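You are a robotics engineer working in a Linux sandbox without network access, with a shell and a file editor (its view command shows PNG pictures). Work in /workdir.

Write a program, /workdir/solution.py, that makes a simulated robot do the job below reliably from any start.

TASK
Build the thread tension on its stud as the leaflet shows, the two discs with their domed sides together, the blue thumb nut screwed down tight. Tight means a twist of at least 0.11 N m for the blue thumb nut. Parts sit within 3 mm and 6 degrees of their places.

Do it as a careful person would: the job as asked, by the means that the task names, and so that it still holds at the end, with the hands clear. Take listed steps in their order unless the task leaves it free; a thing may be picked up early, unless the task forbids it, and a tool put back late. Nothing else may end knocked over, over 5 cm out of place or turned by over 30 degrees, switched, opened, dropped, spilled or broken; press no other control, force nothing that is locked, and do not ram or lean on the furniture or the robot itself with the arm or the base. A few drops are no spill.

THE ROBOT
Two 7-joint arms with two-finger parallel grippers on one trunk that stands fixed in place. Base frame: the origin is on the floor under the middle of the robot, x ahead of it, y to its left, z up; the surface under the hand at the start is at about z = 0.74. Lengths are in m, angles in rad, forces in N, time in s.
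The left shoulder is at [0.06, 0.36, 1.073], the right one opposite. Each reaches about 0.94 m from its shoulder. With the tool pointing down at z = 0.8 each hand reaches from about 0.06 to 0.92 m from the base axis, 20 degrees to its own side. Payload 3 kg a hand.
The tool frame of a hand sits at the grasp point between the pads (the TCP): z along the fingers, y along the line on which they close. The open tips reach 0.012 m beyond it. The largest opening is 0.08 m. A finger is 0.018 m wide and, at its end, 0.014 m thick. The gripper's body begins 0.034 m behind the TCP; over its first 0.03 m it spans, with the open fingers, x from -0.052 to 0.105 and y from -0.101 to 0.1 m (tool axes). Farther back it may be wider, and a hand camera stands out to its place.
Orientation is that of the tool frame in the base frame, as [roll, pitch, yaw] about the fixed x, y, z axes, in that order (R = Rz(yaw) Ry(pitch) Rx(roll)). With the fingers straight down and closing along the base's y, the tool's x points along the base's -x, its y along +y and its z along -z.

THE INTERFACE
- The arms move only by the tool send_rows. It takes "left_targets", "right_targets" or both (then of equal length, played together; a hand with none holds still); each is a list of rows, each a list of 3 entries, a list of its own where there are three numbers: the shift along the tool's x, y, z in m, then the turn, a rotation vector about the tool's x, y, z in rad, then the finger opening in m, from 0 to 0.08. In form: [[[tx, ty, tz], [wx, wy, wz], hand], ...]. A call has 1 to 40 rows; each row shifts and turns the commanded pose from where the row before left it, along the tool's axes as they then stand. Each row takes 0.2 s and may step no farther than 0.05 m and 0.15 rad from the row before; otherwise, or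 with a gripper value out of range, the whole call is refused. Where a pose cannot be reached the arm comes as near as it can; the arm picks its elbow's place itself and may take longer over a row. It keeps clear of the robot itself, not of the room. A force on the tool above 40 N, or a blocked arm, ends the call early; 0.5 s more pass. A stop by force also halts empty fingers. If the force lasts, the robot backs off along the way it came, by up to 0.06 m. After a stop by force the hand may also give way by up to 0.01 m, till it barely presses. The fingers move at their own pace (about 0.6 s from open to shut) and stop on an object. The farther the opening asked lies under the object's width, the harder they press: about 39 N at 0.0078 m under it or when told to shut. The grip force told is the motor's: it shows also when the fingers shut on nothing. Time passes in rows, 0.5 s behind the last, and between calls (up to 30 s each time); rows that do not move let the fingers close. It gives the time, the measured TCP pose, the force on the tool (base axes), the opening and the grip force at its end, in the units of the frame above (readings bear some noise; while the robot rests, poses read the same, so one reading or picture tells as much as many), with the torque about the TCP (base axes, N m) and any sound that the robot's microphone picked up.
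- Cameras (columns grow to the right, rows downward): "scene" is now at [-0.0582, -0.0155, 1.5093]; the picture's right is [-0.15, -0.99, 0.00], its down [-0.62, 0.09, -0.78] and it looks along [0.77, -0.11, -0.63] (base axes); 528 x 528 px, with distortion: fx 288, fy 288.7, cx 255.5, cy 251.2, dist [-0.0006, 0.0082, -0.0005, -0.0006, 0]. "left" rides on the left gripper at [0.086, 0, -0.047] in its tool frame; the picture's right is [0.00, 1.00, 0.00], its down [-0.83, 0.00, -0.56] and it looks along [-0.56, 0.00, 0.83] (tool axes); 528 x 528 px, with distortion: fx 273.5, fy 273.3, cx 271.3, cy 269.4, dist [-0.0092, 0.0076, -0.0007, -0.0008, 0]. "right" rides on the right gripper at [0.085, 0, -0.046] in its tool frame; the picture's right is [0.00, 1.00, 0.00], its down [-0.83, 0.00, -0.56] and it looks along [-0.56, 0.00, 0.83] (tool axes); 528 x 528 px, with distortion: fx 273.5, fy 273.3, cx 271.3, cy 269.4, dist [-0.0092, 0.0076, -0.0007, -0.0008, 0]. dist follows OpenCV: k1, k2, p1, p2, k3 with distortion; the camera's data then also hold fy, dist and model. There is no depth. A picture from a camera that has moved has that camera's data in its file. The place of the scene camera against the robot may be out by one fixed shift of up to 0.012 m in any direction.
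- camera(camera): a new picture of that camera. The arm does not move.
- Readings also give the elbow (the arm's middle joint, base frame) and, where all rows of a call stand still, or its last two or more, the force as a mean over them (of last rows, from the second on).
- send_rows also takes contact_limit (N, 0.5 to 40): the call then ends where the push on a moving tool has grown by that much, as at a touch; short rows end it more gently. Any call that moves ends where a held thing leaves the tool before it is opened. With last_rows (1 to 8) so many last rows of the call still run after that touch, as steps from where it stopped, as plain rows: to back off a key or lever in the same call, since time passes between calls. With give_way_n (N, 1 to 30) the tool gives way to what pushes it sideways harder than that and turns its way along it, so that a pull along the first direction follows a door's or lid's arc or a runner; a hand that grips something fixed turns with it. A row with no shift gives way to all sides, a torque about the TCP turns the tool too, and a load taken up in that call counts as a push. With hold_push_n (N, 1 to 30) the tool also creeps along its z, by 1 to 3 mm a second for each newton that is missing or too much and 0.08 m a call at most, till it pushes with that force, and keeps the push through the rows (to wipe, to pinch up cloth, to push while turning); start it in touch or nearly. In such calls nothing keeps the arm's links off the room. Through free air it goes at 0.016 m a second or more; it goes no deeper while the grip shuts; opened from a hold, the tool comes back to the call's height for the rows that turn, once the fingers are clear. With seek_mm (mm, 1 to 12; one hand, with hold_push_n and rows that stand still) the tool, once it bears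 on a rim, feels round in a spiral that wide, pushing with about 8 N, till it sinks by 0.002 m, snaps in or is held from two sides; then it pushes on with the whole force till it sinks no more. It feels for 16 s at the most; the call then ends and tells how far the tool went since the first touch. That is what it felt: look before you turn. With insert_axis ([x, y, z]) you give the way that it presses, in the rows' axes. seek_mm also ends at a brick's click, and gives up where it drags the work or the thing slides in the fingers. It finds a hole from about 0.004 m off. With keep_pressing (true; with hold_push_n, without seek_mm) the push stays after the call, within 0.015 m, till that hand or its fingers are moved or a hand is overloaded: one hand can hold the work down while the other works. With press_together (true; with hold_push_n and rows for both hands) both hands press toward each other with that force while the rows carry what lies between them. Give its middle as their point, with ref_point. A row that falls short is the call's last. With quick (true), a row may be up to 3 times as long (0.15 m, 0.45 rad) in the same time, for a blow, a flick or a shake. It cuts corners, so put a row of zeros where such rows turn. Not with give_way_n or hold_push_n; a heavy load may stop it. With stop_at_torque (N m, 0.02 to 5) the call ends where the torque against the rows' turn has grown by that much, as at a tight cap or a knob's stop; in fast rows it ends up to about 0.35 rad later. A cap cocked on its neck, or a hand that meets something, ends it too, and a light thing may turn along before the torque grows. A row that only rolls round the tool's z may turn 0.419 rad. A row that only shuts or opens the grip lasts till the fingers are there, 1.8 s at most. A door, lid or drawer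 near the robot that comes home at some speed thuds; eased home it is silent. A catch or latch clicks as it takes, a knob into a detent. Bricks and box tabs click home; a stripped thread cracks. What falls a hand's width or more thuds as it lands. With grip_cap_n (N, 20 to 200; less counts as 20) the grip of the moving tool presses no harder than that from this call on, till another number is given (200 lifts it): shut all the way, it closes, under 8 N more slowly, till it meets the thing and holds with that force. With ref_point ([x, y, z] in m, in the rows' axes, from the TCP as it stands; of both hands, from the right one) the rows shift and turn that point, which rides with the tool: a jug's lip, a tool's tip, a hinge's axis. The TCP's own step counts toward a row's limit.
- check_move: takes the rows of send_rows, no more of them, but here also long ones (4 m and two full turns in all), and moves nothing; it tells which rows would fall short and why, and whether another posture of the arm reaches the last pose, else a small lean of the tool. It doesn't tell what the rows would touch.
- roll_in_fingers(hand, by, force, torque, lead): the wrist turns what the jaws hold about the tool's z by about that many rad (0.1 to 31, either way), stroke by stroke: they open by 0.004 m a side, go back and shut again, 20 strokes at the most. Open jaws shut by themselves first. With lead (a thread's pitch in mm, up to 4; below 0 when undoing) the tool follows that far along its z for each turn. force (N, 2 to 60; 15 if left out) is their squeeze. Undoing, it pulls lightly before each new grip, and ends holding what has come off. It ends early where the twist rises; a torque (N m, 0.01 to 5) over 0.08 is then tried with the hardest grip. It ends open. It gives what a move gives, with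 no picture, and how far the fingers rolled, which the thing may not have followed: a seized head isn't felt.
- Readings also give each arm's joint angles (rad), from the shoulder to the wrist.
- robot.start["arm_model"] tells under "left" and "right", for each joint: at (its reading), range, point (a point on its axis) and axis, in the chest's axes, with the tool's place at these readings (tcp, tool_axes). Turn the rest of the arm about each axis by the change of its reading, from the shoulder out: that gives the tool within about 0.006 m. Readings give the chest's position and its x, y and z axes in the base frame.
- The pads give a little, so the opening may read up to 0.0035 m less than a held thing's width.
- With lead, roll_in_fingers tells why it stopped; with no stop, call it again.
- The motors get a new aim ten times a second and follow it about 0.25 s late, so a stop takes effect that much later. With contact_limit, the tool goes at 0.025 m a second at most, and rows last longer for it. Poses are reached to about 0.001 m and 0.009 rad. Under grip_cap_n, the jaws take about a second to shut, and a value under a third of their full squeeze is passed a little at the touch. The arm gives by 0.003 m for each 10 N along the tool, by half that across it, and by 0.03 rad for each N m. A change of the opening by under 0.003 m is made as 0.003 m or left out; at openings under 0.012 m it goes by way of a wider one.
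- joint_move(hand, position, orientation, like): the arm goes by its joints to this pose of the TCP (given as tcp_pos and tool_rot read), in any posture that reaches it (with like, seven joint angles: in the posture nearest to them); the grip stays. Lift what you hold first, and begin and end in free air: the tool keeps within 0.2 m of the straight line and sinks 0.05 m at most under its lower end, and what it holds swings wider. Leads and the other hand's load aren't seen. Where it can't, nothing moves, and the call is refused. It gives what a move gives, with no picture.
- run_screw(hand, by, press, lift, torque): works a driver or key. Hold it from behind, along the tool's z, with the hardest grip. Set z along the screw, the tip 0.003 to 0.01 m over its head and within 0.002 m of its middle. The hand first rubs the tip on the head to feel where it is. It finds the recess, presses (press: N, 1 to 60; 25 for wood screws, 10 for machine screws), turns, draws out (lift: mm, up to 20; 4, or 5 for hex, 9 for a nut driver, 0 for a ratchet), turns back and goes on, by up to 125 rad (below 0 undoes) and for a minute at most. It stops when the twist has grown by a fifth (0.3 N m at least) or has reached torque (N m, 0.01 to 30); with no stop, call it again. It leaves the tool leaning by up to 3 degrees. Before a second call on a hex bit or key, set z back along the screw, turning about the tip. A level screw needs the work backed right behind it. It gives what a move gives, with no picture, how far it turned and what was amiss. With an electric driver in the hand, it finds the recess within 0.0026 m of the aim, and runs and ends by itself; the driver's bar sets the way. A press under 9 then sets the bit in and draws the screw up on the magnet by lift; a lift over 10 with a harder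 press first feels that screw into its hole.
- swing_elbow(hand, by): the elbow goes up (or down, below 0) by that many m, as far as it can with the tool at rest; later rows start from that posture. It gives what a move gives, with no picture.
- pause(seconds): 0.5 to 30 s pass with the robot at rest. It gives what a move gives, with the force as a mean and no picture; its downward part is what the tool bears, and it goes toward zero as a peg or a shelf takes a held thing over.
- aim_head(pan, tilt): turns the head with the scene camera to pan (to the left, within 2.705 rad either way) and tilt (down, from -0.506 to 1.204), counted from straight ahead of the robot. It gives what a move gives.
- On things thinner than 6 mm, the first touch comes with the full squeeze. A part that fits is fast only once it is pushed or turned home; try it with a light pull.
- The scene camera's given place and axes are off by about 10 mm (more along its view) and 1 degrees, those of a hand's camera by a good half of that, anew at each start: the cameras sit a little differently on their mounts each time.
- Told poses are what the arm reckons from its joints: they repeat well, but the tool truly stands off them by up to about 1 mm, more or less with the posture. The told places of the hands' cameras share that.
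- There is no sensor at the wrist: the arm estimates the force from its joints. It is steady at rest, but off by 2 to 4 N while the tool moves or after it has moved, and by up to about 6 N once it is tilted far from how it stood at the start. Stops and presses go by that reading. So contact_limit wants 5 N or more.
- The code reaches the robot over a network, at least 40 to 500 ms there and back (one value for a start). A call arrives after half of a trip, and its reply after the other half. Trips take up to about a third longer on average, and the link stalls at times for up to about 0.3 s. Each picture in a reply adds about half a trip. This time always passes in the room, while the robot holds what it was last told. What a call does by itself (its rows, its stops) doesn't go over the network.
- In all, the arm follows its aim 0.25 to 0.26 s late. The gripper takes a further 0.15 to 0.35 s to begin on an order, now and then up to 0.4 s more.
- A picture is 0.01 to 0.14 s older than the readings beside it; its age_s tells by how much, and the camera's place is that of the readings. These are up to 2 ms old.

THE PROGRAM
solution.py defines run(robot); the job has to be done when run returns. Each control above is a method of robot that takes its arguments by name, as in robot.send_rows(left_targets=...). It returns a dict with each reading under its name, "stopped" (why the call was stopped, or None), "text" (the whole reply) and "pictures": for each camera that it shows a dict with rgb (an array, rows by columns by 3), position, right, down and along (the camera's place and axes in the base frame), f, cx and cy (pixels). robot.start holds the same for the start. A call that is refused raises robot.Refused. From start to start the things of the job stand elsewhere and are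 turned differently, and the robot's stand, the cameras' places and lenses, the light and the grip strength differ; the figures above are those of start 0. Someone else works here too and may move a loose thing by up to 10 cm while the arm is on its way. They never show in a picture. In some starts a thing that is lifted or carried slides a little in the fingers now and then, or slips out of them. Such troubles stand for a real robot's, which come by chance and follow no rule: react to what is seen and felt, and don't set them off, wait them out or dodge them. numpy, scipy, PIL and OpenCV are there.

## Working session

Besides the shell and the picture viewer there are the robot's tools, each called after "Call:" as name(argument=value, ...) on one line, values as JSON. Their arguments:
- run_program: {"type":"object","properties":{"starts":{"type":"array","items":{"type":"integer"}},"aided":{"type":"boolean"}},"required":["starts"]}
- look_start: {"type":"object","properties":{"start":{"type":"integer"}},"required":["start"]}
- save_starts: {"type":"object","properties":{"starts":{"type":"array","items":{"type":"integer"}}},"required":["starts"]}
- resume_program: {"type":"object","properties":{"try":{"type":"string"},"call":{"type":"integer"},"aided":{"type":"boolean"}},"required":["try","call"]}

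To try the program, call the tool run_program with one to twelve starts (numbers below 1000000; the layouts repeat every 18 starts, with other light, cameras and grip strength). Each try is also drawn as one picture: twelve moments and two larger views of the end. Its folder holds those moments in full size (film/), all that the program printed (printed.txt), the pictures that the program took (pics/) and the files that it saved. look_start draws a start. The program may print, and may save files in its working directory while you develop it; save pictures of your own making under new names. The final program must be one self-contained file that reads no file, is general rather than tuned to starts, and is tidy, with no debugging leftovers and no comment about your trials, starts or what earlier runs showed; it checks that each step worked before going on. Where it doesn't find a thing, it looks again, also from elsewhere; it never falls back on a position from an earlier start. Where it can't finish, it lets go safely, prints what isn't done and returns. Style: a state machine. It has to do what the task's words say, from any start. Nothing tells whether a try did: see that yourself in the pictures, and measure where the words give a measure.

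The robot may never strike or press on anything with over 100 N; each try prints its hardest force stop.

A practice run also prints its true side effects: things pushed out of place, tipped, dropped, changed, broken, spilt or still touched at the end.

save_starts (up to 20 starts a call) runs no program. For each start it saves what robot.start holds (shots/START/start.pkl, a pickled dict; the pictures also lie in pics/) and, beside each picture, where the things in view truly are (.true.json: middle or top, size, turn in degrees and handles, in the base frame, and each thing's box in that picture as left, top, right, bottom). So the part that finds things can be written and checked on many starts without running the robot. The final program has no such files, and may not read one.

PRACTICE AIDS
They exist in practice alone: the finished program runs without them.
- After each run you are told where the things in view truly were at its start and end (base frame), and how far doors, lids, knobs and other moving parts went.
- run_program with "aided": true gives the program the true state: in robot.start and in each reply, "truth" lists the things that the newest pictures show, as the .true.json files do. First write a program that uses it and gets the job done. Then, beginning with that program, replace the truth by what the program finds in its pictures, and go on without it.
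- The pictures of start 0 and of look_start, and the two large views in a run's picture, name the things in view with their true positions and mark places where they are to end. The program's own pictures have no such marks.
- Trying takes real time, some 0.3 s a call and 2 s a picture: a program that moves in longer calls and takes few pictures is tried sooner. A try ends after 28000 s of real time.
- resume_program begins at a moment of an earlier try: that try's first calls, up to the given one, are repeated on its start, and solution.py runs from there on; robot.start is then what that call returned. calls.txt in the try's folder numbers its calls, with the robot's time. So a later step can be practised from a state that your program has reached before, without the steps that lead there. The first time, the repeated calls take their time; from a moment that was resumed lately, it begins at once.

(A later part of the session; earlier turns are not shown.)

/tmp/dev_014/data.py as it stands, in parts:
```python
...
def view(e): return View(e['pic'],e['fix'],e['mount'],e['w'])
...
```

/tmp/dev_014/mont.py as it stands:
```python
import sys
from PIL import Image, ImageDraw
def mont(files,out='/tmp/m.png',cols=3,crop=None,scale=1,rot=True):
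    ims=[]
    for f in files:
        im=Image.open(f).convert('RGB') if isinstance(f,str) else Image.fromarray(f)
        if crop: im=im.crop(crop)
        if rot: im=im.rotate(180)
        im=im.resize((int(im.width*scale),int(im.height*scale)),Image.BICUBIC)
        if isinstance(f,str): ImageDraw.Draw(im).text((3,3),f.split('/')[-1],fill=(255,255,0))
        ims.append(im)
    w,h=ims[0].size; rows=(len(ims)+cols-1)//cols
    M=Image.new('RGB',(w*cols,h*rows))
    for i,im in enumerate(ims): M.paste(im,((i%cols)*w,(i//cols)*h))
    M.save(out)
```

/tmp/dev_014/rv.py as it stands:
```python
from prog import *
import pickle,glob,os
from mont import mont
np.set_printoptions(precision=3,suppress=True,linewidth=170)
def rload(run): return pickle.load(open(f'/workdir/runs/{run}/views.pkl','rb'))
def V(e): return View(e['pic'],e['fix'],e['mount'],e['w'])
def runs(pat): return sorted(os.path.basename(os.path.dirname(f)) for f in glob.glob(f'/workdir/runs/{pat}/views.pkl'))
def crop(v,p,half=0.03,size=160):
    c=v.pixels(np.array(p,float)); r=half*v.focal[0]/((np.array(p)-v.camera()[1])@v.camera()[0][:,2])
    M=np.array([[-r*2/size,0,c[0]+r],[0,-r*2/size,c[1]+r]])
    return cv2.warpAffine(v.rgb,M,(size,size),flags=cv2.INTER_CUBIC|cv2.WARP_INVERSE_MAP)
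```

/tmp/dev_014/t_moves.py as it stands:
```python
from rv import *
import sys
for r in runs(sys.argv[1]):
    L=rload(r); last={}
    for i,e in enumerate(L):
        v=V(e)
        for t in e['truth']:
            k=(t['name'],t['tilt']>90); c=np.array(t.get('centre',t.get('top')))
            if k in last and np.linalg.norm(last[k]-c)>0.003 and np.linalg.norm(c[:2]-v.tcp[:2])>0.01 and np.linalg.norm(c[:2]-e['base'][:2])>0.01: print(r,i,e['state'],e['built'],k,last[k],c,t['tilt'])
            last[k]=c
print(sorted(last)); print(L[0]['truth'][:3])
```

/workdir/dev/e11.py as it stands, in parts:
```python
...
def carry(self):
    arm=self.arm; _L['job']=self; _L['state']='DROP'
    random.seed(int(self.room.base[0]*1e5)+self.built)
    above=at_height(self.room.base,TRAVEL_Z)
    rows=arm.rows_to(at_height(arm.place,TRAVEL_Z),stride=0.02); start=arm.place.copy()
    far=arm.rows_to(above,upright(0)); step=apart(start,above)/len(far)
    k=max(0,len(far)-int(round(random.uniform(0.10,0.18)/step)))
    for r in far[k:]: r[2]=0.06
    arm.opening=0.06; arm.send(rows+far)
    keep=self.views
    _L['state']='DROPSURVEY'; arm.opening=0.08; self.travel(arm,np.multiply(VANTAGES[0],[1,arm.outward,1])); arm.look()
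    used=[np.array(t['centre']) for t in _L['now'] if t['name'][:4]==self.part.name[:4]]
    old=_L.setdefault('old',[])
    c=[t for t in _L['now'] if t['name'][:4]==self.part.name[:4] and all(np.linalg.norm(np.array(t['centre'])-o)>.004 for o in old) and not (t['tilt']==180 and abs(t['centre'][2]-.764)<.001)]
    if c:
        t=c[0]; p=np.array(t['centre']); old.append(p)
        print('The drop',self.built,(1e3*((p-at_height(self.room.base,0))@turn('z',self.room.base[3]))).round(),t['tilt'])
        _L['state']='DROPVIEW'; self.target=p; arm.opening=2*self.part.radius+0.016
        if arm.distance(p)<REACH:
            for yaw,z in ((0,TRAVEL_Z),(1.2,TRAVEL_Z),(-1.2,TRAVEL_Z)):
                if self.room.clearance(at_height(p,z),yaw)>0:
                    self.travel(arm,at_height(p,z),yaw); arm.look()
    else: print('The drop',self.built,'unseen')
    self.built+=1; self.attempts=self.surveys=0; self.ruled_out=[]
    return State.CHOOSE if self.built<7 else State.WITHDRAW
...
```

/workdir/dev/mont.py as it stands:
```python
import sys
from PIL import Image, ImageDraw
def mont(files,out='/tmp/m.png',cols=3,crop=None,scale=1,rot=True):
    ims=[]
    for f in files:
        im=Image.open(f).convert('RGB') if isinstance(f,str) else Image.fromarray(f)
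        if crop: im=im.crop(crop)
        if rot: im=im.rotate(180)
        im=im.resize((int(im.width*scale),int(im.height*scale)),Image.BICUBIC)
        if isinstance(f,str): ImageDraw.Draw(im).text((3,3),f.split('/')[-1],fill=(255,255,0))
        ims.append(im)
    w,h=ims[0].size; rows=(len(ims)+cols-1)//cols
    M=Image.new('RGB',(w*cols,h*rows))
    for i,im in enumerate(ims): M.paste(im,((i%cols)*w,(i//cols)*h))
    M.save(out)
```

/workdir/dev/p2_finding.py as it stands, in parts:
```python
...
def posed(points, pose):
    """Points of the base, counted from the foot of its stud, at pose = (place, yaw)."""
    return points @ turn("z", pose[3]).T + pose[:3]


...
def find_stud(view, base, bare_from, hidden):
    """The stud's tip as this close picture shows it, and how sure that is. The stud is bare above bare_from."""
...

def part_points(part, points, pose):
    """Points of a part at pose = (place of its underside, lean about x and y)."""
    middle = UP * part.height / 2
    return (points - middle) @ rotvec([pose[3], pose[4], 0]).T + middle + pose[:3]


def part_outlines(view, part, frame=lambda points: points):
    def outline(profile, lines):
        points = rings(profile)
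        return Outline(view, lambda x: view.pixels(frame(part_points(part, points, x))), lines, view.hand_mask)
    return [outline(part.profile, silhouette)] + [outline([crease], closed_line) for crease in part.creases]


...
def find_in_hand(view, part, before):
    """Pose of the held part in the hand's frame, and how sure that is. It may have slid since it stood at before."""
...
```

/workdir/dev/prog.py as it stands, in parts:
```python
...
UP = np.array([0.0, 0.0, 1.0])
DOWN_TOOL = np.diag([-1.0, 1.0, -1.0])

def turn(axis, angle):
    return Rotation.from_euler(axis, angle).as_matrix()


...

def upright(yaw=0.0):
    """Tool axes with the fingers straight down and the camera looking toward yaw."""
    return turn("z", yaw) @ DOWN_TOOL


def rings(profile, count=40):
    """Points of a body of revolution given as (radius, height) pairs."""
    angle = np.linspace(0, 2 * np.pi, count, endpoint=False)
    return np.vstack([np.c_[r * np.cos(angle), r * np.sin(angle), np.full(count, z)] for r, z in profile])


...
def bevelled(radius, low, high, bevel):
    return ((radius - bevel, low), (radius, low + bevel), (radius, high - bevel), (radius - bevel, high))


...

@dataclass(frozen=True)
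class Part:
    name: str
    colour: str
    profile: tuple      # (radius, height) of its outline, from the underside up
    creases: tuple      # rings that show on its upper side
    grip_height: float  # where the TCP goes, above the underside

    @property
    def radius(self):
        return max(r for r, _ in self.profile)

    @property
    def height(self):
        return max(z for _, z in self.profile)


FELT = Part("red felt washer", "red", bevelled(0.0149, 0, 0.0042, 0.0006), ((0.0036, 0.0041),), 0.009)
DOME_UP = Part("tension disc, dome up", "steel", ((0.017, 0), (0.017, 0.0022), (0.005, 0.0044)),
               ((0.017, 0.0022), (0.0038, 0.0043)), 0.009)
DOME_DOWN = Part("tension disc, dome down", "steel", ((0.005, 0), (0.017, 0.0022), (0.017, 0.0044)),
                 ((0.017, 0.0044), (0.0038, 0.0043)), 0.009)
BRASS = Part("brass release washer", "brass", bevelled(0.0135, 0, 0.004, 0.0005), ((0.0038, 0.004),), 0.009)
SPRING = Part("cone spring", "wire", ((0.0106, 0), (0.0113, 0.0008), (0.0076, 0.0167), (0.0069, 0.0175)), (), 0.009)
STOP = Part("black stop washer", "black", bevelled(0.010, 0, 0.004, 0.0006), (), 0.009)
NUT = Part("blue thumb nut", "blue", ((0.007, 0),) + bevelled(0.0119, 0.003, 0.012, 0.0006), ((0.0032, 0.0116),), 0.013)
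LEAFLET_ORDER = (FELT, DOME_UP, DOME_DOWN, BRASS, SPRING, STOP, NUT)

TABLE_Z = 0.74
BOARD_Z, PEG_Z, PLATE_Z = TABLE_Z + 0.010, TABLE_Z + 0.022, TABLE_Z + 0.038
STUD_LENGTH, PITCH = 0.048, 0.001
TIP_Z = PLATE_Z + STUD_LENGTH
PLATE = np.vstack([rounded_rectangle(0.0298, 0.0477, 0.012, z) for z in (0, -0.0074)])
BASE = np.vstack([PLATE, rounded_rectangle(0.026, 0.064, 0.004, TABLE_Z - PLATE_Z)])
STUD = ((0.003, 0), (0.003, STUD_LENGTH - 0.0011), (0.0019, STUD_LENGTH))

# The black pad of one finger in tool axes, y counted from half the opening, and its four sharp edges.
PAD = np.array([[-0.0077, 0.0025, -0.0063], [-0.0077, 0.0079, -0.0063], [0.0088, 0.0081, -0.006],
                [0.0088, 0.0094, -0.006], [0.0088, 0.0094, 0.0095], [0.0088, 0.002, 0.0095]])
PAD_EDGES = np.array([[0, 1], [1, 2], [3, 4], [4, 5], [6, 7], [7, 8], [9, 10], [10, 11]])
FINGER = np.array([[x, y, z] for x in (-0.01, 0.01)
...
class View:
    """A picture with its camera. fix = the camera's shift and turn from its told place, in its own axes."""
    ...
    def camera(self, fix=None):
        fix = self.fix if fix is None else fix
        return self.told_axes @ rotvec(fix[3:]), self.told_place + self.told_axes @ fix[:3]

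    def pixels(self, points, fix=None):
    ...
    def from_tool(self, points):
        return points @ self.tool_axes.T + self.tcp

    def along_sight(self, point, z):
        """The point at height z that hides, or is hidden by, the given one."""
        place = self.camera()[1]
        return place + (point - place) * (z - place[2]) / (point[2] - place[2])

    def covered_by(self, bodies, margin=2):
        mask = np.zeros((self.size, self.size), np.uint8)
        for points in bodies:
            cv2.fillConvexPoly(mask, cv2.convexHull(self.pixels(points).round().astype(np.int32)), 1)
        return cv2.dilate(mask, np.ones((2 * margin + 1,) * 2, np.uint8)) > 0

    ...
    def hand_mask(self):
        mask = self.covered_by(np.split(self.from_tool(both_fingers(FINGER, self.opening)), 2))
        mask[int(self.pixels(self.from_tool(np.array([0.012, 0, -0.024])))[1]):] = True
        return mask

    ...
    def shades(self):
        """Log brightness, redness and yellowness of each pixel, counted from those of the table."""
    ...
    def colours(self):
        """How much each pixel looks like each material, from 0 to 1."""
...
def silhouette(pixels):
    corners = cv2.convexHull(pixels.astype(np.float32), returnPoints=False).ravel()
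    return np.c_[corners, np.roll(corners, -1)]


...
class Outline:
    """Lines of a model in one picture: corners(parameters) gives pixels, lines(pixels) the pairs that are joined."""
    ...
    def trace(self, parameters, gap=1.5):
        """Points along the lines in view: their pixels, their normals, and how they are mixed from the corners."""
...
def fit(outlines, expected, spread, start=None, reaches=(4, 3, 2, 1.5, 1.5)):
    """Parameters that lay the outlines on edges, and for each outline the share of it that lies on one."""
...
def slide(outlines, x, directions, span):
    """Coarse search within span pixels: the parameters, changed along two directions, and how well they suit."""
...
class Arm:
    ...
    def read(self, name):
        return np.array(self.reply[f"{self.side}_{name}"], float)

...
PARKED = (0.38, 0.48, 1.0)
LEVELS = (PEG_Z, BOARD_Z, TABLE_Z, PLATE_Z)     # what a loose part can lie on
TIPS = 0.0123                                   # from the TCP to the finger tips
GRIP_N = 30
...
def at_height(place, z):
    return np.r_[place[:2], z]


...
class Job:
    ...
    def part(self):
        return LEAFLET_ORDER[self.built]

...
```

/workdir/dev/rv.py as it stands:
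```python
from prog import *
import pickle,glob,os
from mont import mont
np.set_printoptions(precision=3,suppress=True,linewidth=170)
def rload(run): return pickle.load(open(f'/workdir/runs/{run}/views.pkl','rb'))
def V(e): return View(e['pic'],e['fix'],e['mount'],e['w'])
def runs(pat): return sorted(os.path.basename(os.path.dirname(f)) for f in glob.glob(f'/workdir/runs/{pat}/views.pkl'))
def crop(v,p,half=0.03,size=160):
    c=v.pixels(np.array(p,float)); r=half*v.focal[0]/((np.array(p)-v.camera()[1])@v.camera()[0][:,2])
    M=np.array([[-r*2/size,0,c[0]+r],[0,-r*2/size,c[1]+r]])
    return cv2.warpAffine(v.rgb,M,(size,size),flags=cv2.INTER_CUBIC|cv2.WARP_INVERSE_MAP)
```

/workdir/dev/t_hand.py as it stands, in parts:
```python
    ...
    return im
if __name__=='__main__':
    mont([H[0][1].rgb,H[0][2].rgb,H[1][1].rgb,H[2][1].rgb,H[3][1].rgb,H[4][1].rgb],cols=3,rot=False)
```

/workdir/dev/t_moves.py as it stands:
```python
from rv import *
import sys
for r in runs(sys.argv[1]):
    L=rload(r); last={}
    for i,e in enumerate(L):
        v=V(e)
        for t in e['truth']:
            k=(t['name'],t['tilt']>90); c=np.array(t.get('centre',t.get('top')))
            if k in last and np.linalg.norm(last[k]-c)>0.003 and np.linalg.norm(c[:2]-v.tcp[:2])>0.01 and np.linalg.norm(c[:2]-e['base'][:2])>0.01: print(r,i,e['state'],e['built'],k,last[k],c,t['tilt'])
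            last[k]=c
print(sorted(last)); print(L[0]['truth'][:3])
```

View /tmp/m.png

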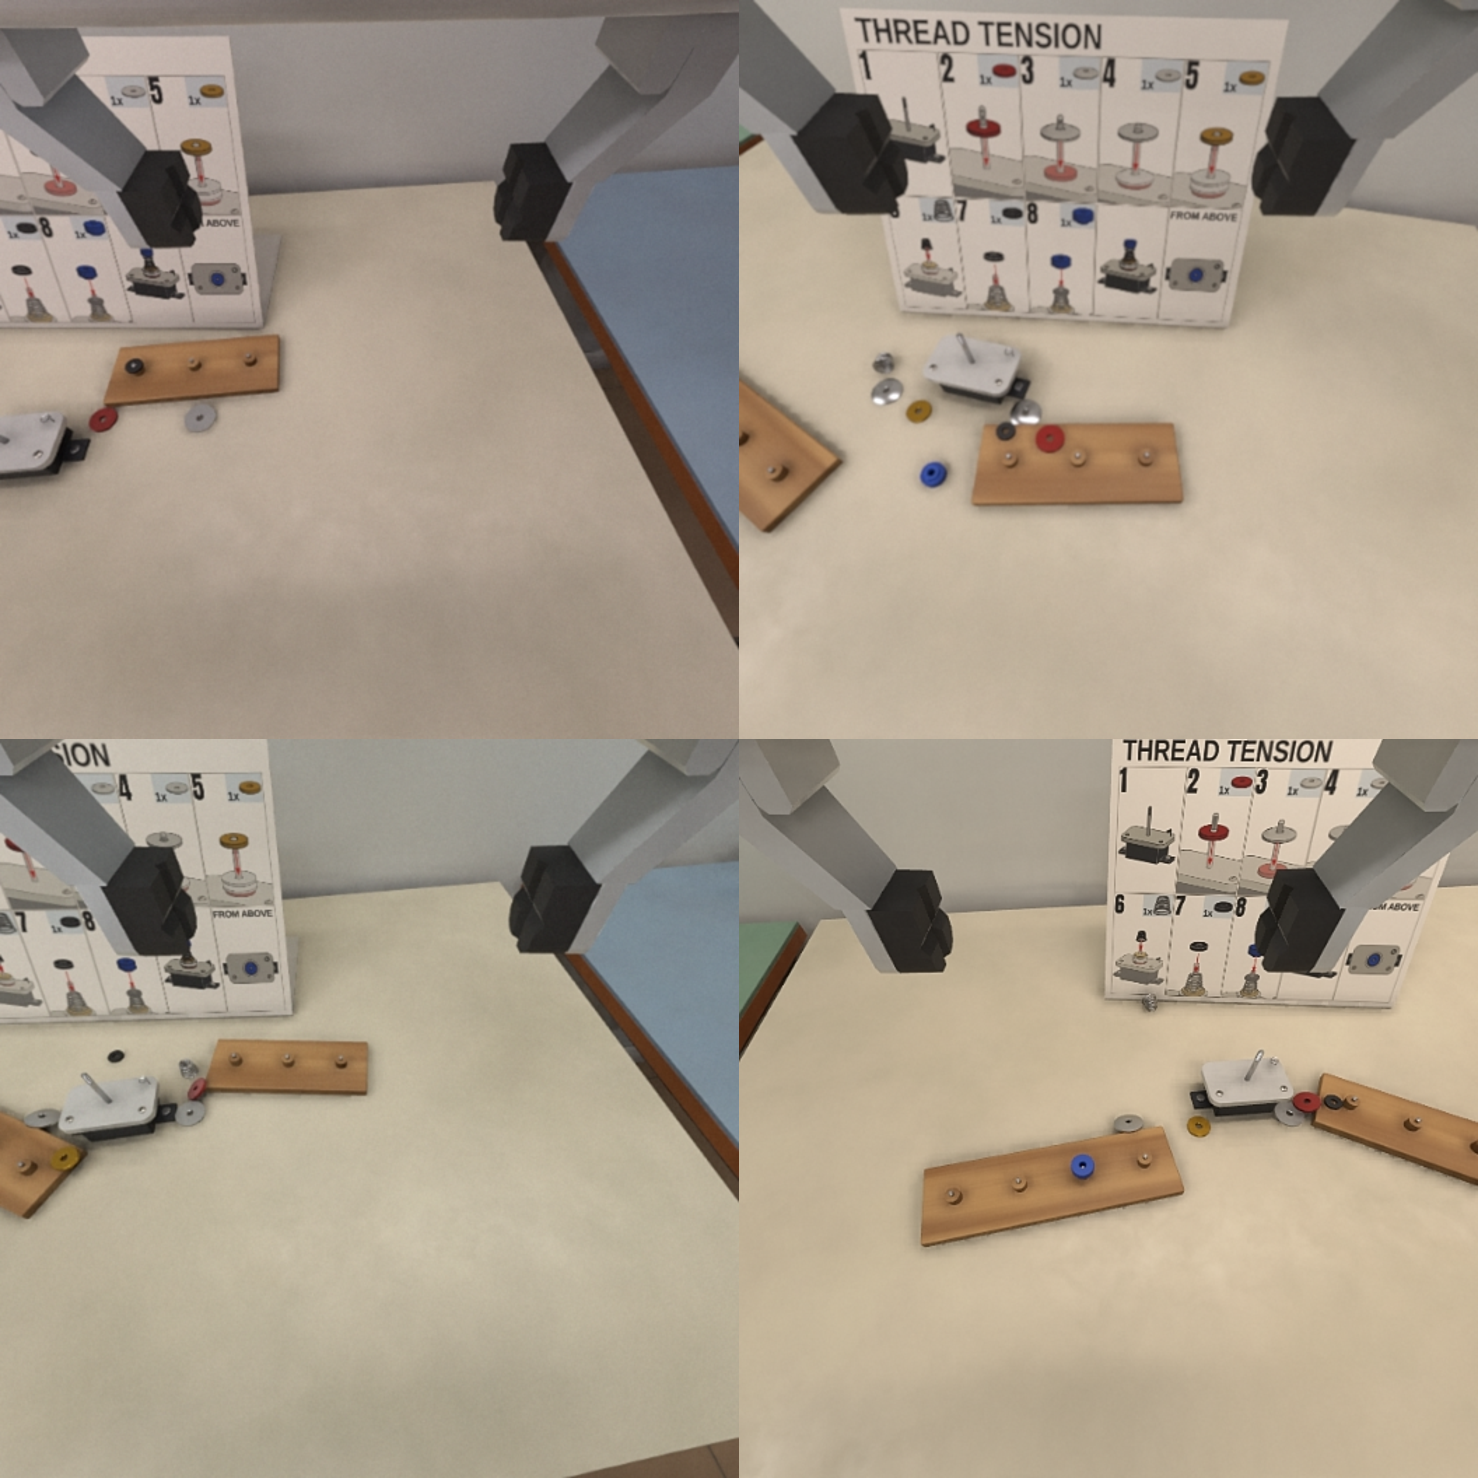

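```bash
cd /workdir/dev; python t_moves.py '015_*' | head -12 | cut -c1-160; python - <<'E'
from rv import *
import re
for r in runs('01[345]_*'):
    prev=None; L=rload(r)
    for i,e in enumerate(L):
        if e['state']!='ALIGN': prev=None if e['state']!='THREAD' else prev; continue
        if prev==e['built']: continue
        prev=e['built']; v=V(e); part=LEAFLET_ORDER[e['built']]
        p,s=find_in_hand(v,part,e['held'])
        t=[t for t in e['truth'] if t['name'][:4]==part.name[:4] and t['centre'][2]>.83]
        if not t: continue
        tr=(np.array(t[0]['centre'])-UP*part.height/2-v.tcp)*1e3
        d=(p-e['held'])*1e3
        if s<0.7 or abs(d[:3]).max()>1 or abs(d[3:]).max()>50 or t[0]['tilt']%180 not in(0,1,179): print(r,i,e['built'],'%.2f'%s,(e['held']*1e3).round(1)[:3],(p*1e3).round(1),'true',tr.round(0),t[0]['tilt'])
e=rload('015_start9')[112]; v=V(e)
stack=rings(((0.017,PLATE_Z),(0.017,.795),(0.012,.828)))+at_height(e['base'],0); hid=v.hand_mask|v.covered_by([stack],3)
print(e['base'],find_stud(v,e['base'],.824,hid))
o=[Outline(v,lambda x:v.pixels(posed(PLATE,x)),hidden=hid)]
print(slide(o,e['base'],np.eye(4)[:2],25)); print(fit(o,np.r_[.7255,.0847,.778,e['base'][3]],[.01,.01,.002,.1]))
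E
```

```text
015_start11 56 SURVEY 5 ('black stop washer', False) [ 0.582 -0.209  0.764] [ 0.585 -0.129  0.742] 0
015_start11 69 SURVEY 6 ('blue thumb nut', False) [0.534 0.057 0.768] [ 0.586 -0.006  0.758] 0
015_start12 15 SURVEY 1 ('tension disc', False) [0.64  0.449 0.764] [0.625 0.207 0.745] 11
015_start12 56 INSPECT 1 ('tension disc', False) [0.622 0.137 0.825] [0.684 0.151 0.742] 0
[('black stop washer', False), ('blue thumb nut', False), ('brass release washer', False), ('cone spring', False), ('leaflet', False), ('long peg board', False)
[{'name': 'red felt washer', 'centre': [0.695, -0.13, 0.764], 'size': [0.03, 0.03, 0.004], 'yaw': -99.0, 'tilt': 0, 'foot_top_z': [0.762, 0.766]}, {'name': 'ten
014_start4 20 1 0.64 [-0.5  0.  -6.4] [-0.5 -0.1 -6.5  1.  -2.3] true [ 0. -0. -9.] 180
014_start6 37 4 0.70 [ 0.6  0.  -8.6] [ 0.5 -0.1 -8.8  0.6 -0.2] true [-1. -0. -8.] 1
014_start9 24 1 0.83 [-0.2  0.  -8.6] [ -0.2   0.   -8.7 -15.2  -2.4] true [  1.  -0. -10.] 2
015_start11 49 4 0.67 [ -0.1   0.  -10.1] [ -0.   -0.4 -10.1   0.1   5.2] true [-2. -0. -9.] 1
015_start11 61 5 0.70 [ -0.5   0.  -11.8] [ -0.5  -0.1 -11.8   0.3  -5.6] true [ -0.   1. -12.] 0
015_start12 25 1 0.44 [  0.    0.  -12.2] [ -5.3   0.   -4.2 -13.8  83.5] true [ -1.  -1. -10.] 11
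015_start13 19 1 0.65 [-0.3  0.  -9. ] [-0.3 -0.  -9.1 -0.6  1.2] true [-0. -1. -9.] 0
015_start4 28 1 0.69 [-0.2  0.  -7.4] [-0.3 -0.1 -7.6 -0.9  6.6] true [ 1. -1. -9.] 0
015_start7 39 4 0.89 [-0.1  0.  -9.4] [-0.5  0.  -9.8  0.2 -7.5] true [-3. -0. -9.] 2
015_start8 44 4 0.67 [-0.   0.  -9.9] [ 0.  -0.3 -9.6  0.7 -3.8] true [-1. -0. -9.] 0
015_start9 91 4 0.67 [  0.1   0.  -10.2] [  0.1  -0.1 -10.3   0.4   4.7] true [ -2.   0. -10.] 0
[0.73  0.085 0.778 0.234] (array([0.729, 0.085, 0.826]), np.float64(0.7056737588652482))
(array([0.728, 0.085, 0.778, 0.234]), np.float32(0.79760957))
(array([0.726, 0.085, 0.778, 0.232]), array([0.951]))
```

```bash
cd /workdir/dev; mkdir -p old015; cp p[0-9]_*.py tail_dev.py old015/; python - <<'E'
s=open('p1_geometry.py').read()
a=s.index('@dataclass(frozen=True)\nclass Part'); b=s.index('TABLE_Z = 0.74')
s=s[:a]+'''@dataclass(frozen=True)
class Part:
    """A part as it goes on the stud. Its pose is six numbers: its middle and the direction of its axis."""
    name: str
    colour: str
    profile: tuple          # (radius, height) of its outline, from the underside up
    girth: float            # the height at which it is widest
    upper: tuple = ()       # rings that show on its upper side
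    lower: tuple = ()       # and on its underside
    sided: bool = False     # whether it matters which way up it goes

    @property
    def radius(self):
        return max(r for r, _ in self.profile)

    @property
    def height(self):
        return max(z for _, z in self.profile)

    def lying(self, place, z):
        """Its pose when it lies level at this place with its underside at z."""
        return np.r_[place[:2], z + self.height / 2, UP]

    def on_axis(self, pose, height):
        return pose[:3] + unit(pose[3:]) * (height - self.height / 2)

    def placed(self, points, pose):
        axis = unit(pose[3:6])
        across = unit(np.cross(axis, [0.6, 0.3, -0.74]))
        return (points - UP * self.height / 2) @ np.array([across, np.cross(axis, across), axis]) + pose[:3]


FELT = Part("red felt washer", "red", bevelled(0.0149, 0, 0.0042, 0.0006), 0.002, ((0.0036, 0.0041),))
DOME_UP = Part("tension disc, dome up", "steel", ((0.017, 0), (0.017, 0.0022), (0.005, 0.0044)), 0.0011,
               ((0.017, 0.0022), (0.0038, 0.0043)), ((0.017, 0), (0.0038, 0.0001)), True)
DOME_DOWN = Part("tension disc, dome down", "steel", ((0.005, 0), (0.017, 0.0022), (0.017, 0.0044)), 0.0033,
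                 ((0.017, 0.0044), (0.0038, 0.0043)), ((0.017, 0.0022), (0.0038, 0.0001)), True)
BRASS = Part("brass release washer", "brass", bevelled(0.0135, 0, 0.004, 0.0005), 0.002, ((0.0038, 0.004),))
SPRING = Part("cone spring", "wire", ((0.0106, 0), (0.0113, 0.0008), (0.0076, 0.0167), (0.0069, 0.0175)), 0.002,
              sided=True)
STOP = Part("black stop washer", "black", bevelled(0.010, 0, 0.004, 0.0006), 0.002)
NUT = Part("blue thumb nut", "blue", ((0.007, 0),) + bevelled(0.0119, 0.003, 0.012, 0.0006), 0.007,
           ((0.0032, 0.0116),), ((0.0032, 0.0002), (0.007, 0)), True)
LEAFLET_ORDER = (FELT, DOME_UP, DOME_DOWN, BRASS, SPRING, STOP, NUT)

'''+s[b:]
s=s.replace('BOARD_Z, PEG_Z, PLATE_Z = TABLE_Z + 0.010,','BOARD_Z, PEG_Z, PLATE_Z = TABLE_Z + 0.012,')
s=s.replace('''STUD_LENGTH, PITCH =''','''LEVELS = (PEG_Z, BOARD_Z, TABLE_Z, PLATE_Z)     # what a loose part can lie on
STUD_LENGTH, PITCH =''')
s=s.replace('''def turn(axis, angle):''','''def unit(vector):
    return vector / np.linalg.norm(vector)


def apart(one, other):
    return np.linalg.norm(one[:2] - other[:2])


def at_height(place, z):
    return np.r_[place[:2], z]


def angle_between(one, other):
    return np.arccos(np.clip(unit(one) @ unit(other), -1, 1))


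def turn(axis, angle):''')
s=s.replace('''def upright(yaw=0.0):
    """Tool axes with the fingers straight down and the camera looking toward yaw."""
    return turn("z", yaw) @ DOWN_TOOL
''','''def hand_axes(yaw=0.0, pitch=0.0):
    """Tool axes with the camera looking toward yaw and the fingers down, their tips tilted ahead by pitch."""
    return turn("yz", [-pitch, yaw]) @ DOWN_TOOL


def yaw_of(axes):
    return np.arctan2(-axes[0, 1], axes[1, 1])
''')
s=s.replace('''    def along_sight(self''','''    def pose_from_tool(self, pose):
        return np.r_[self.from_tool(pose[:3]), self.tool_axes @ pose[3:]]

    def along_sight(self''')
open('p1_geometry.py','w').write(s)

s=open('p2_finding.py').read()
a=s.index('def part_points')
s=s[:a]+'''def part_outlines(view, part, guess, pose_of=lambda x: x):
    """A part's silhouette and the rings on the side that shows. pose_of gives its pose from the parameters."""
    def outline(profile, lines):
        points = rings(profile)
        return Outline(view, lambda x: view.pixels(part.placed(points, pose_of(x))), lines, view.hand_mask)
    facing = facing_of(view, pose_of(guess))
    creases = part.upper if facing > 0.25 else part.lower if facing < -0.25 else ()
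    return [outline(part.profile, silhouette)] + [outline([crease], closed_line) for crease in creases]


def facing_of(view, pose):
    """From 1 where the camera sees a part from straight above it to -1 from straight below."""
    return unit(pose[3:6]) @ unit(view.camera()[1] - pose[:3])


def sample(view, image, pixels):
    """The values of an image at those of the pixels that are in view."""
    u, v = pixels.round().astype(int).T
    inside = (u >= 0) & (u < view.size) & (v >= 0) & (v < view.size)
    u, v = u[inside], v[inside]
    return image[v, u][~view.hand_mask[v, u]]


def face_pixels(view, part, pose):
    """Pixels well inside a part's silhouette, clear of its hole."""
    pixels = view.pixels(part.placed(rings(part.profile), pose))
    rim = pixels[silhouette(pixels)[:, 0]]
    middle = rim.mean(0)
    return np.vstack([middle + (rim - middle) * share for share in (0.5, 0.6, 0.7, 0.8)])


def colour_match(view, part, pose):
    shares = sample(view, view.colours[part.colour], face_pixels(view, part, pose))
    return min(1, 1.5 * shares.mean()) if len(shares) > 20 else 0.0


def unevenness(view, part, pose):
    """How much the brightness varies over a part: little on a flat face, much on a dome or on coils."""
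    light = sample(view, view.shades[..., 0], face_pixels(view, part, pose))
    return light.std() if len(light) else 0.0


def search(view, part, guess, span):
    """The guess, shifted sideways by up to span to where it suits the edges best, and how well it does."""
    reach = span * view.focal[0] / np.linalg.norm(guess[:3] - view.camera()[1])
    across = np.c_[view.camera()[0].T[:2], np.zeros((2, 3))]
    pose, score = slide(part_outlines(view, part, guess), guess, across, int(reach) + 1)
    return pose, score * colour_match(view, part, pose)


def crossing(views, points):
    """Where the sight lines to these points, one from each view, come nearest to each other."""
    places = [view.camera()[1] for view in views]
    squares = [np.eye(3) - np.outer(*[unit(point[:3] - place)] * 2) for point, place in zip(points, places)]
    return np.linalg.solve(sum(squares), sum(square @ place for square, place in zip(squares, places)))


def likely_poses(view, part, place, leans, heights):
    """Poses near the sight line to a place, the likeliest first, each with its score."""
    axes = [turn("yz", [lean, bearing]) @ UP for lean in leans
            for bearing in np.linspace(0, 2 * np.pi, max(1, int(14 * np.sin(lean) ** 0.5)), endpoint=False)]
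    found = [search(view, part, np.r_[view.along_sight(place[:3], z), axis], 0.012) for z in heights for axis in axes]
    return sorted(found, key=lambda entry: -entry[1])


def refine(views, part, guess):
    """A pose that suits the first view, fitted to both, and how sure that is. The first may be a little off."""
    start = np.r_[crossing(views, [guess, search(views[1], part, guess, 0.008)[0]]), guess[3:], 0, 0]
    if not TABLE_Z - 0.003 < start[2] < TIP_Z + 0.015:
        return guess, 0.0
    first = part_outlines(views[0], part, start, lambda x: x[:6] + np.r_[x[6:], 0, 0, 0, 0])
    second = part_outlines(views[1], part, start)
    x, support = fit(first + second, start, [0.004] * 3 + [0.2] * 3 + [0.0007] * 2)
    pose, colour = np.r_[x[:3], unit(x[3:6])], np.mean([colour_match(view, part, x[:6]) for view in views])
    return pose, colour * np.mean([0.8 * shares[0] + 0.2 * shares.mean() for shares in np.split(support, [len(first)])])


def hole_rise(view, part, pose):
    """How far the hole of a tension disc stands above its rim: 2 mm on the domed side, nothing on the other."""
    def light(radius, z):
        where = view.pixels(part.placed(rings([(radius, z)]), pose)).astype(np.float32)
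        return cv2.remap(view.shades[..., 0], where[None], None, cv2.INTER_LINEAR)
    rim, rises = part.upper[0][1], np.arange(-0.002, 0.0046, 0.0001)
    return max(rises, key=lambda rise: np.sqrt(abs(light(0.0048, rim + rise) - light(0.0032, rim + rise))).mean())


def domedness(view, part, pose):
    """Above 0 where a disc shows its dome, which carries the hole higher and is lit less evenly than the back."""
    return (unevenness(view, part, pose) - 0.13) / 0.05 + (hole_rise(view, part, pose) - 0.0005) / 0.001


def measure(views, part, place):
    """The pose of a loose part near a place, from two close views, and how sure that is."""
    most = np.pi if part in (SPRING, NUT) else 1.3
    level = likely_poses(views[0], part, place, [0, np.pi][:1 + (most > 2)], np.add(LEVELS, part.height / 2))
    found = [refine(views, part, pose) for pose, _ in level[:4]]
    if max(sureness for _, sureness in found) < 0.85:
        askew = likely_poses(views[0], part, place, np.arange(0.3, most, 0.3), (0.75, 0.765, 0.785))
        found += [refine(views, part, pose) for pose, _ in askew[:12]]
    return max(found, key=lambda entry: entry[1])
'''
open('p2_finding.py','w').write(s)
E
cat p1_geometry.py p2_finding.py > prog.py
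cat > t_meas.py <<'E'
from rv import *
import sys,time,itertools
from multiprocessing import Pool
def cases():
    for r in runs('017_*'):
        L=rload(r)
        for b in range(7):
            E=[e for e in L if e['state']=='DROPVIEW' and e['built']==b]
            if len(E)>=2: yield r,b,E
def one(c):
    r,b,E=c; part=LEAFLET_ORDER[b]; p=E[0]['target']
    t=min([t for t in E[0]['truth']+E[1]['truth'] if t['name'][:4]==part.name[:4]],key=lambda t:np.linalg.norm(t['centre']-p))
    vs=[V(e) for e in E]
    # prefer views whose camera is away from the base
    vs.sort(key=lambda v:-apart(v.camera()[1],E[0]['base']))
    vs=vs[:2]; t0=time.time()
    pose,s=measure(vs,part,p+[.003,-.002,0]); lean=np.degrees(angle_between(pose[3:],UP))
    tt=t['tilt']; tl=180-tt if part is DOME_DOWN else tt
    d=np.mean([domedness(v,part,pose) for v in vs]) if part.colour=='steel' else 0
    if part.colour=='steel' and (d>0)!=(part is DOME_UP): lean=180-lean
    if not part.sided: tl=min(tl,180-tl)
    ims=[]
    for v in vs:
        w=View(dict(E[0]['pic'],rgb=v.rgb.copy())); w.__dict__.update({k:x for k,x in v.__dict__.items() if k!='rgb'})
        for o in part_outlines(v,part,pose):
            for q in o.trace(pose,3)[0]: w.rgb[int(round(q[1])),int(round(q[0]))]=(0,255,0)
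        im=crop(w,p,0.03,130).copy(); cv2.putText(im,f"{r[-2:]}.{b} {s:.2f}",(2,12),0,.4,(255,255,0)); ims.append(im)
    return f"{r[-2:]}.{b} s{s:.2f} err{((pose[:3]-p)*1e3).round(1)} lean {lean:.0f}/{tl} d{d:.1f} t{time.time()-t0:.1f}",s,np.linalg.norm(pose[:3]-p),abs(lean-tl),ims
if __name__=='__main__':
    R=Pool(2).map(one,list(cases())); ims=[]
    for txt,s,e,l,im in R:
        if s<.7 or e>.003 or l>6: print(txt); ims+=im
    print(len(R),np.percentile([r[1] for r in R],[10,50,90]),np.percentile([r[2] for r in R],[50,90])*1e3,np.percentile([r[3] for r in R],[50,90]))
    print(' '.join(r[0].split()[0]+r[0].split()[-2] for r in R if r[0].split()[0][-1] in '12'))
    mont(ims,cols=12,rot=False)
E
OMP_NUM_THREADS=1 python t_meas.py
```

```text
36.2 s0.70 err[-1.5 -0.5  0.9] lean 1/0 d-1.6 t1.2
36.4 s0.78 err[ 1.  -0.1 -4.6] lean 7/0 d0.0 t0.9
38.4 s0.72 err[ 0.3 -0.1  0.6] lean 96/104 d0.0 t1.0
39.1 s0.83 err[ 0.9 -0.3  3.1] lean 175/180 d-1.0 t1.1
39.3 s0.82 err[ 0.6 -0.5  1.6] lean 9/0 d0.0 t0.8
39.4 s0.73 err[ 1.1  0.3 -1.8] lean 20/0 d0.0 t1.1
40.2 s0.64 err[ 2.1  0.1 -2.5] lean 170/180 d5.0 t1.1
41.1 s0.65 err[-0.1 -0.7  2.7] lean 1/180 d0.6 t1.1
41.2 s0.38 err[-1.8 -1.1  0.6] lean 179/0 d7.5 t1.0
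43.2 s0.58 err[ 0.1 -0.1  0.8] lean 7/8 d-2.3 t1.1
45.2 s0.71 err[-0.3 -0.2  0.7] lean 179/0 d1.0 t1.0
50.0 s0.56 err[-0.5  0.6  2.1] lean 37/44 d0.0 t0.7
50.2 s0.65 err[ 0.3 -0.1  1.2] lean 179/0 d3.7 t1.1
55 [0.669 0.893 0.996] [1.211 2.48 ] [0.846 9.47 ]
36.1d2.8 36.2d-1.6 39.1d-1.0 39.2d-1.7 40.1d1.9 40.2d5.0 41.1d0.6 41.2d7.5 42.1d3.7 43.1d1.2 43.2d-2.3 45.1d4.2 45.2d1.0 47.1d3.7 48.1d2.8 49.1d4.3 50.1d0.1 50.2d3.7
```

View /tmp/m.png

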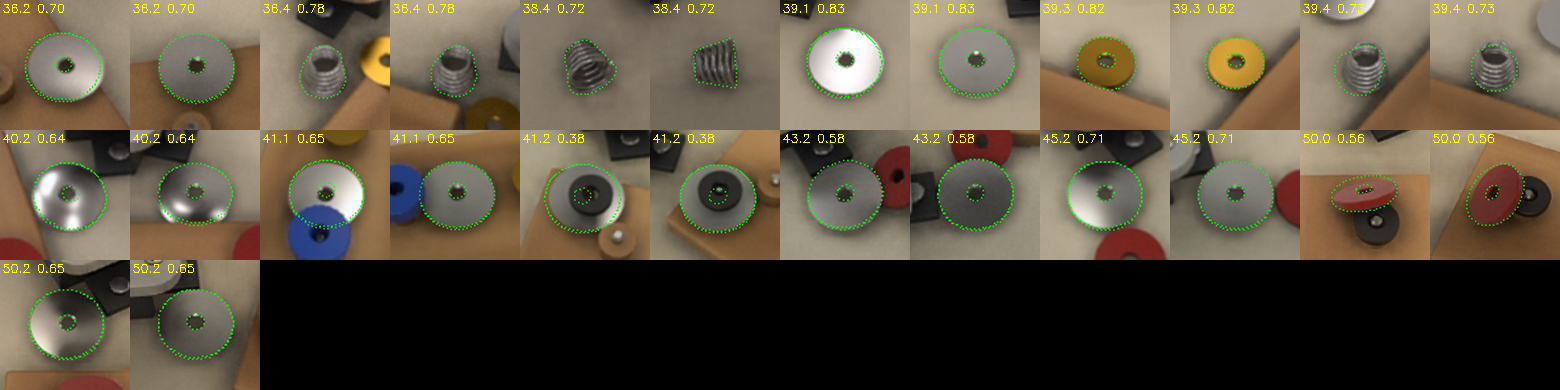

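```bash
cd /workdir/dev; cat > t_disc3.py <<'E'
from rv import *
import collections
from multiprocessing import Pool
def ringv(view,img,pose,r,z): return cv2.remap(img,view.pixels(DOME_UP.placed(rings([(r,z)]),pose)).astype(np.float32)[None],None,cv2.INTER_LINEAR)[0]
def m_edge(view,pose,rs):
    l=view.shades[...,0]; hs=np.arange(-0.002,0.0046,0.0001)
    return max(((np.sqrt(abs(ringv(view,l,pose,r+.0004,.0022+h)-ringv(view,l,pose,r-.0004,.0022+h))).mean(),h,r) for h in hs for r in rs))[1:]
def m_dark(view,pose,ro,ri):
    l=view.shades[...,0]; hs=np.arange(-0.002,0.0046,0.0001)
    return max(((np.sqrt(abs(ringv(view,l,pose,ro,.0022+h)-ringv(view,l,pose,ri,.0022+h))).mean(),h) for h in hs))[1]
def m_smooth(view,pose):
    # the ring just outside the hole has to look like the face further out
    l=view.shades[...,0]; hs=np.arange(-0.002,0.0046,0.0001)
    def sc(h):
        a,b,c=(ringv(view,l,pose,r,.0022+h) for r in(.003,.0045,.006))
        return np.minimum(abs(a-b),.3).mean()-np.minimum(abs(b-c),.3).mean()
    return max(hs,key=sc)
def one(r):
    out=[]
    for i,e in enumerate(rload(r)):
        v=None
        for t in e['truth']:
            if t['name']!='tension disc' or t['tilt']%180: continue
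            v=v or V(e); c=np.array(t['centre']); side=t['tilt']
            d=apart(c,v.tcp); h=v.tcp[2]-c[2]
            if d>0.01: continue
            elif e['state']=='DROPVIEW' and e['built'] in(1,2) and apart(c,e['target'])<.002 and r[-2:]+str(e['built'])!='412': tag='drop'
            elif e['state'] in('APPROACH','GRASP') and e['built'] in(1,2): tag='high' if h>0.07 else 'low' if h>0.03 else 'grasp'
            elif e['state']=='INSPECT' and e['built']==(1 if side==0 else 2): tag='insp'
            elif e['state']=='ALIGN' and e['built'] in(1,2) and h<0.015: tag='hand'
            else: continue
            g,_=search(v,DOME_UP,np.r_[c+UP*(0 if side==0 else .0022),UP],.004)
            pose,s=fit(part_outlines(v,DOME_UP,g)[:1],g,[.003,.003,.001,1e-4,1e-4,1e-4],reaches=(3,2,1.5,1.5))
            if s[0]<.5: continue
            out.append(((tag,side),np.array([*m_edge(v,pose,np.arange(.003,.0045,.0002)),m_edge(v,pose,[.0036])[0],m_dark(v,pose,.0048,.0032),m_dark(v,pose,.0044,.003),m_smooth(v,pose)])*1e3))
    return out
if __name__=='__main__':
    res=collections.defaultdict(list)
    for o in Pool(2).map(one,runs('01[457]_*')):
        for k,x in o: res[k].append(x)
    print('free-r rise | r | r3.6 | dark4.8/3.2 | dark4.4/3 | smooth')
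    for k in sorted(res):
        a=np.array(res[k]); print(f'{k[0]:5s} {k[1]:3d} {len(a):3d}',' | '.join('%4.1f %4.1f %4.1f'%tuple(np.percentile(a[:,j],[0,50,100])) for j in range(a.shape[1])))
E
OMP_NUM_THREADS=1 python t_disc3.py
```

```text
free-r rise | r | r3.6 | dark4.8/3.2 | dark4.4/3 | smooth
drop    0  26  0.1  1.3  2.7 |  3.2  3.4  4.4 |  0.1  1.4  4.0 | -0.3  1.1  2.6 |  0.1  1.3  3.3 | -0.8  1.7  2.6
drop  180  20 -2.0 -1.5 -0.8 |  3.2  3.4  3.8 | -2.0 -1.5 -0.6 | -2.0 -1.5  0.3 | -2.0 -1.5 -0.6 | -2.0 -1.2  0.4
grasp   0  32  1.6  1.7  1.8 |  3.2  3.4  3.4 |  1.6  1.8  2.3 |  1.8  2.1  2.3 |  1.6  1.7  2.3 |  2.2  2.4  2.5
grasp 180  32 -0.7 -0.6  0.0 |  3.2  3.2  3.8 | -0.6 -0.5  0.0 | -0.3 -0.2  0.0 | -0.6 -0.5  0.0 | -0.1  0.0  0.1
hand    0  56  2.0  2.2  3.2 |  3.0  4.0  4.2 |  1.6  2.6  2.9 |  2.0  2.2  2.7 |  2.0  2.5  2.9 |  2.0  2.5  3.0
hand  180  42 -0.1  0.0  0.6 |  3.0  4.0  4.0 | -0.1  0.3  0.6 | -0.2  0.0  0.5 | -0.2  0.3  0.7 | -0.2  0.2  0.5
high    0  60  0.5  1.1  1.4 |  3.4  3.6  3.8 |  0.7  1.1  1.4 |  0.7  1.0  1.5 |  0.6  1.0  2.0 |  1.0  1.4  2.0
high  180  79 -2.0 -1.6 -1.2 |  3.4  3.6  3.8 | -2.0 -1.6 -1.2 | -2.0 -1.6 -1.1 | -2.0 -1.6 -1.1 | -1.9 -1.3 -0.6
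insp    0  19  1.3  2.1  2.6 |  4.0  4.0  4.2 |  0.5  1.3  2.1 |  1.0  2.0  2.3 |  0.6  1.4  2.3 |  1.2  2.1  2.6
insp  180  14 -0.3 -0.1  0.2 |  4.0  4.0  4.0 | -1.2 -0.8 -0.2 | -0.6 -0.3  0.1 | -1.1 -0.7 -0.2 | -1.2 -0.6 -0.2
low     0  33  0.9  1.5  1.7 |  3.4  3.4  3.6 |  0.9  1.6  1.7 |  1.0  1.6  1.8 |  1.0  1.6  1.8 |  1.5  1.9  2.5
low   180  32 -2.0 -1.2 -0.6 |  3.4  3.5  3.6 | -2.0 -1.2 -0.6 | -2.0 -1.2 -0.2 | -2.0 -1.2 -0.6 | -2.0 -1.1  0.1
```

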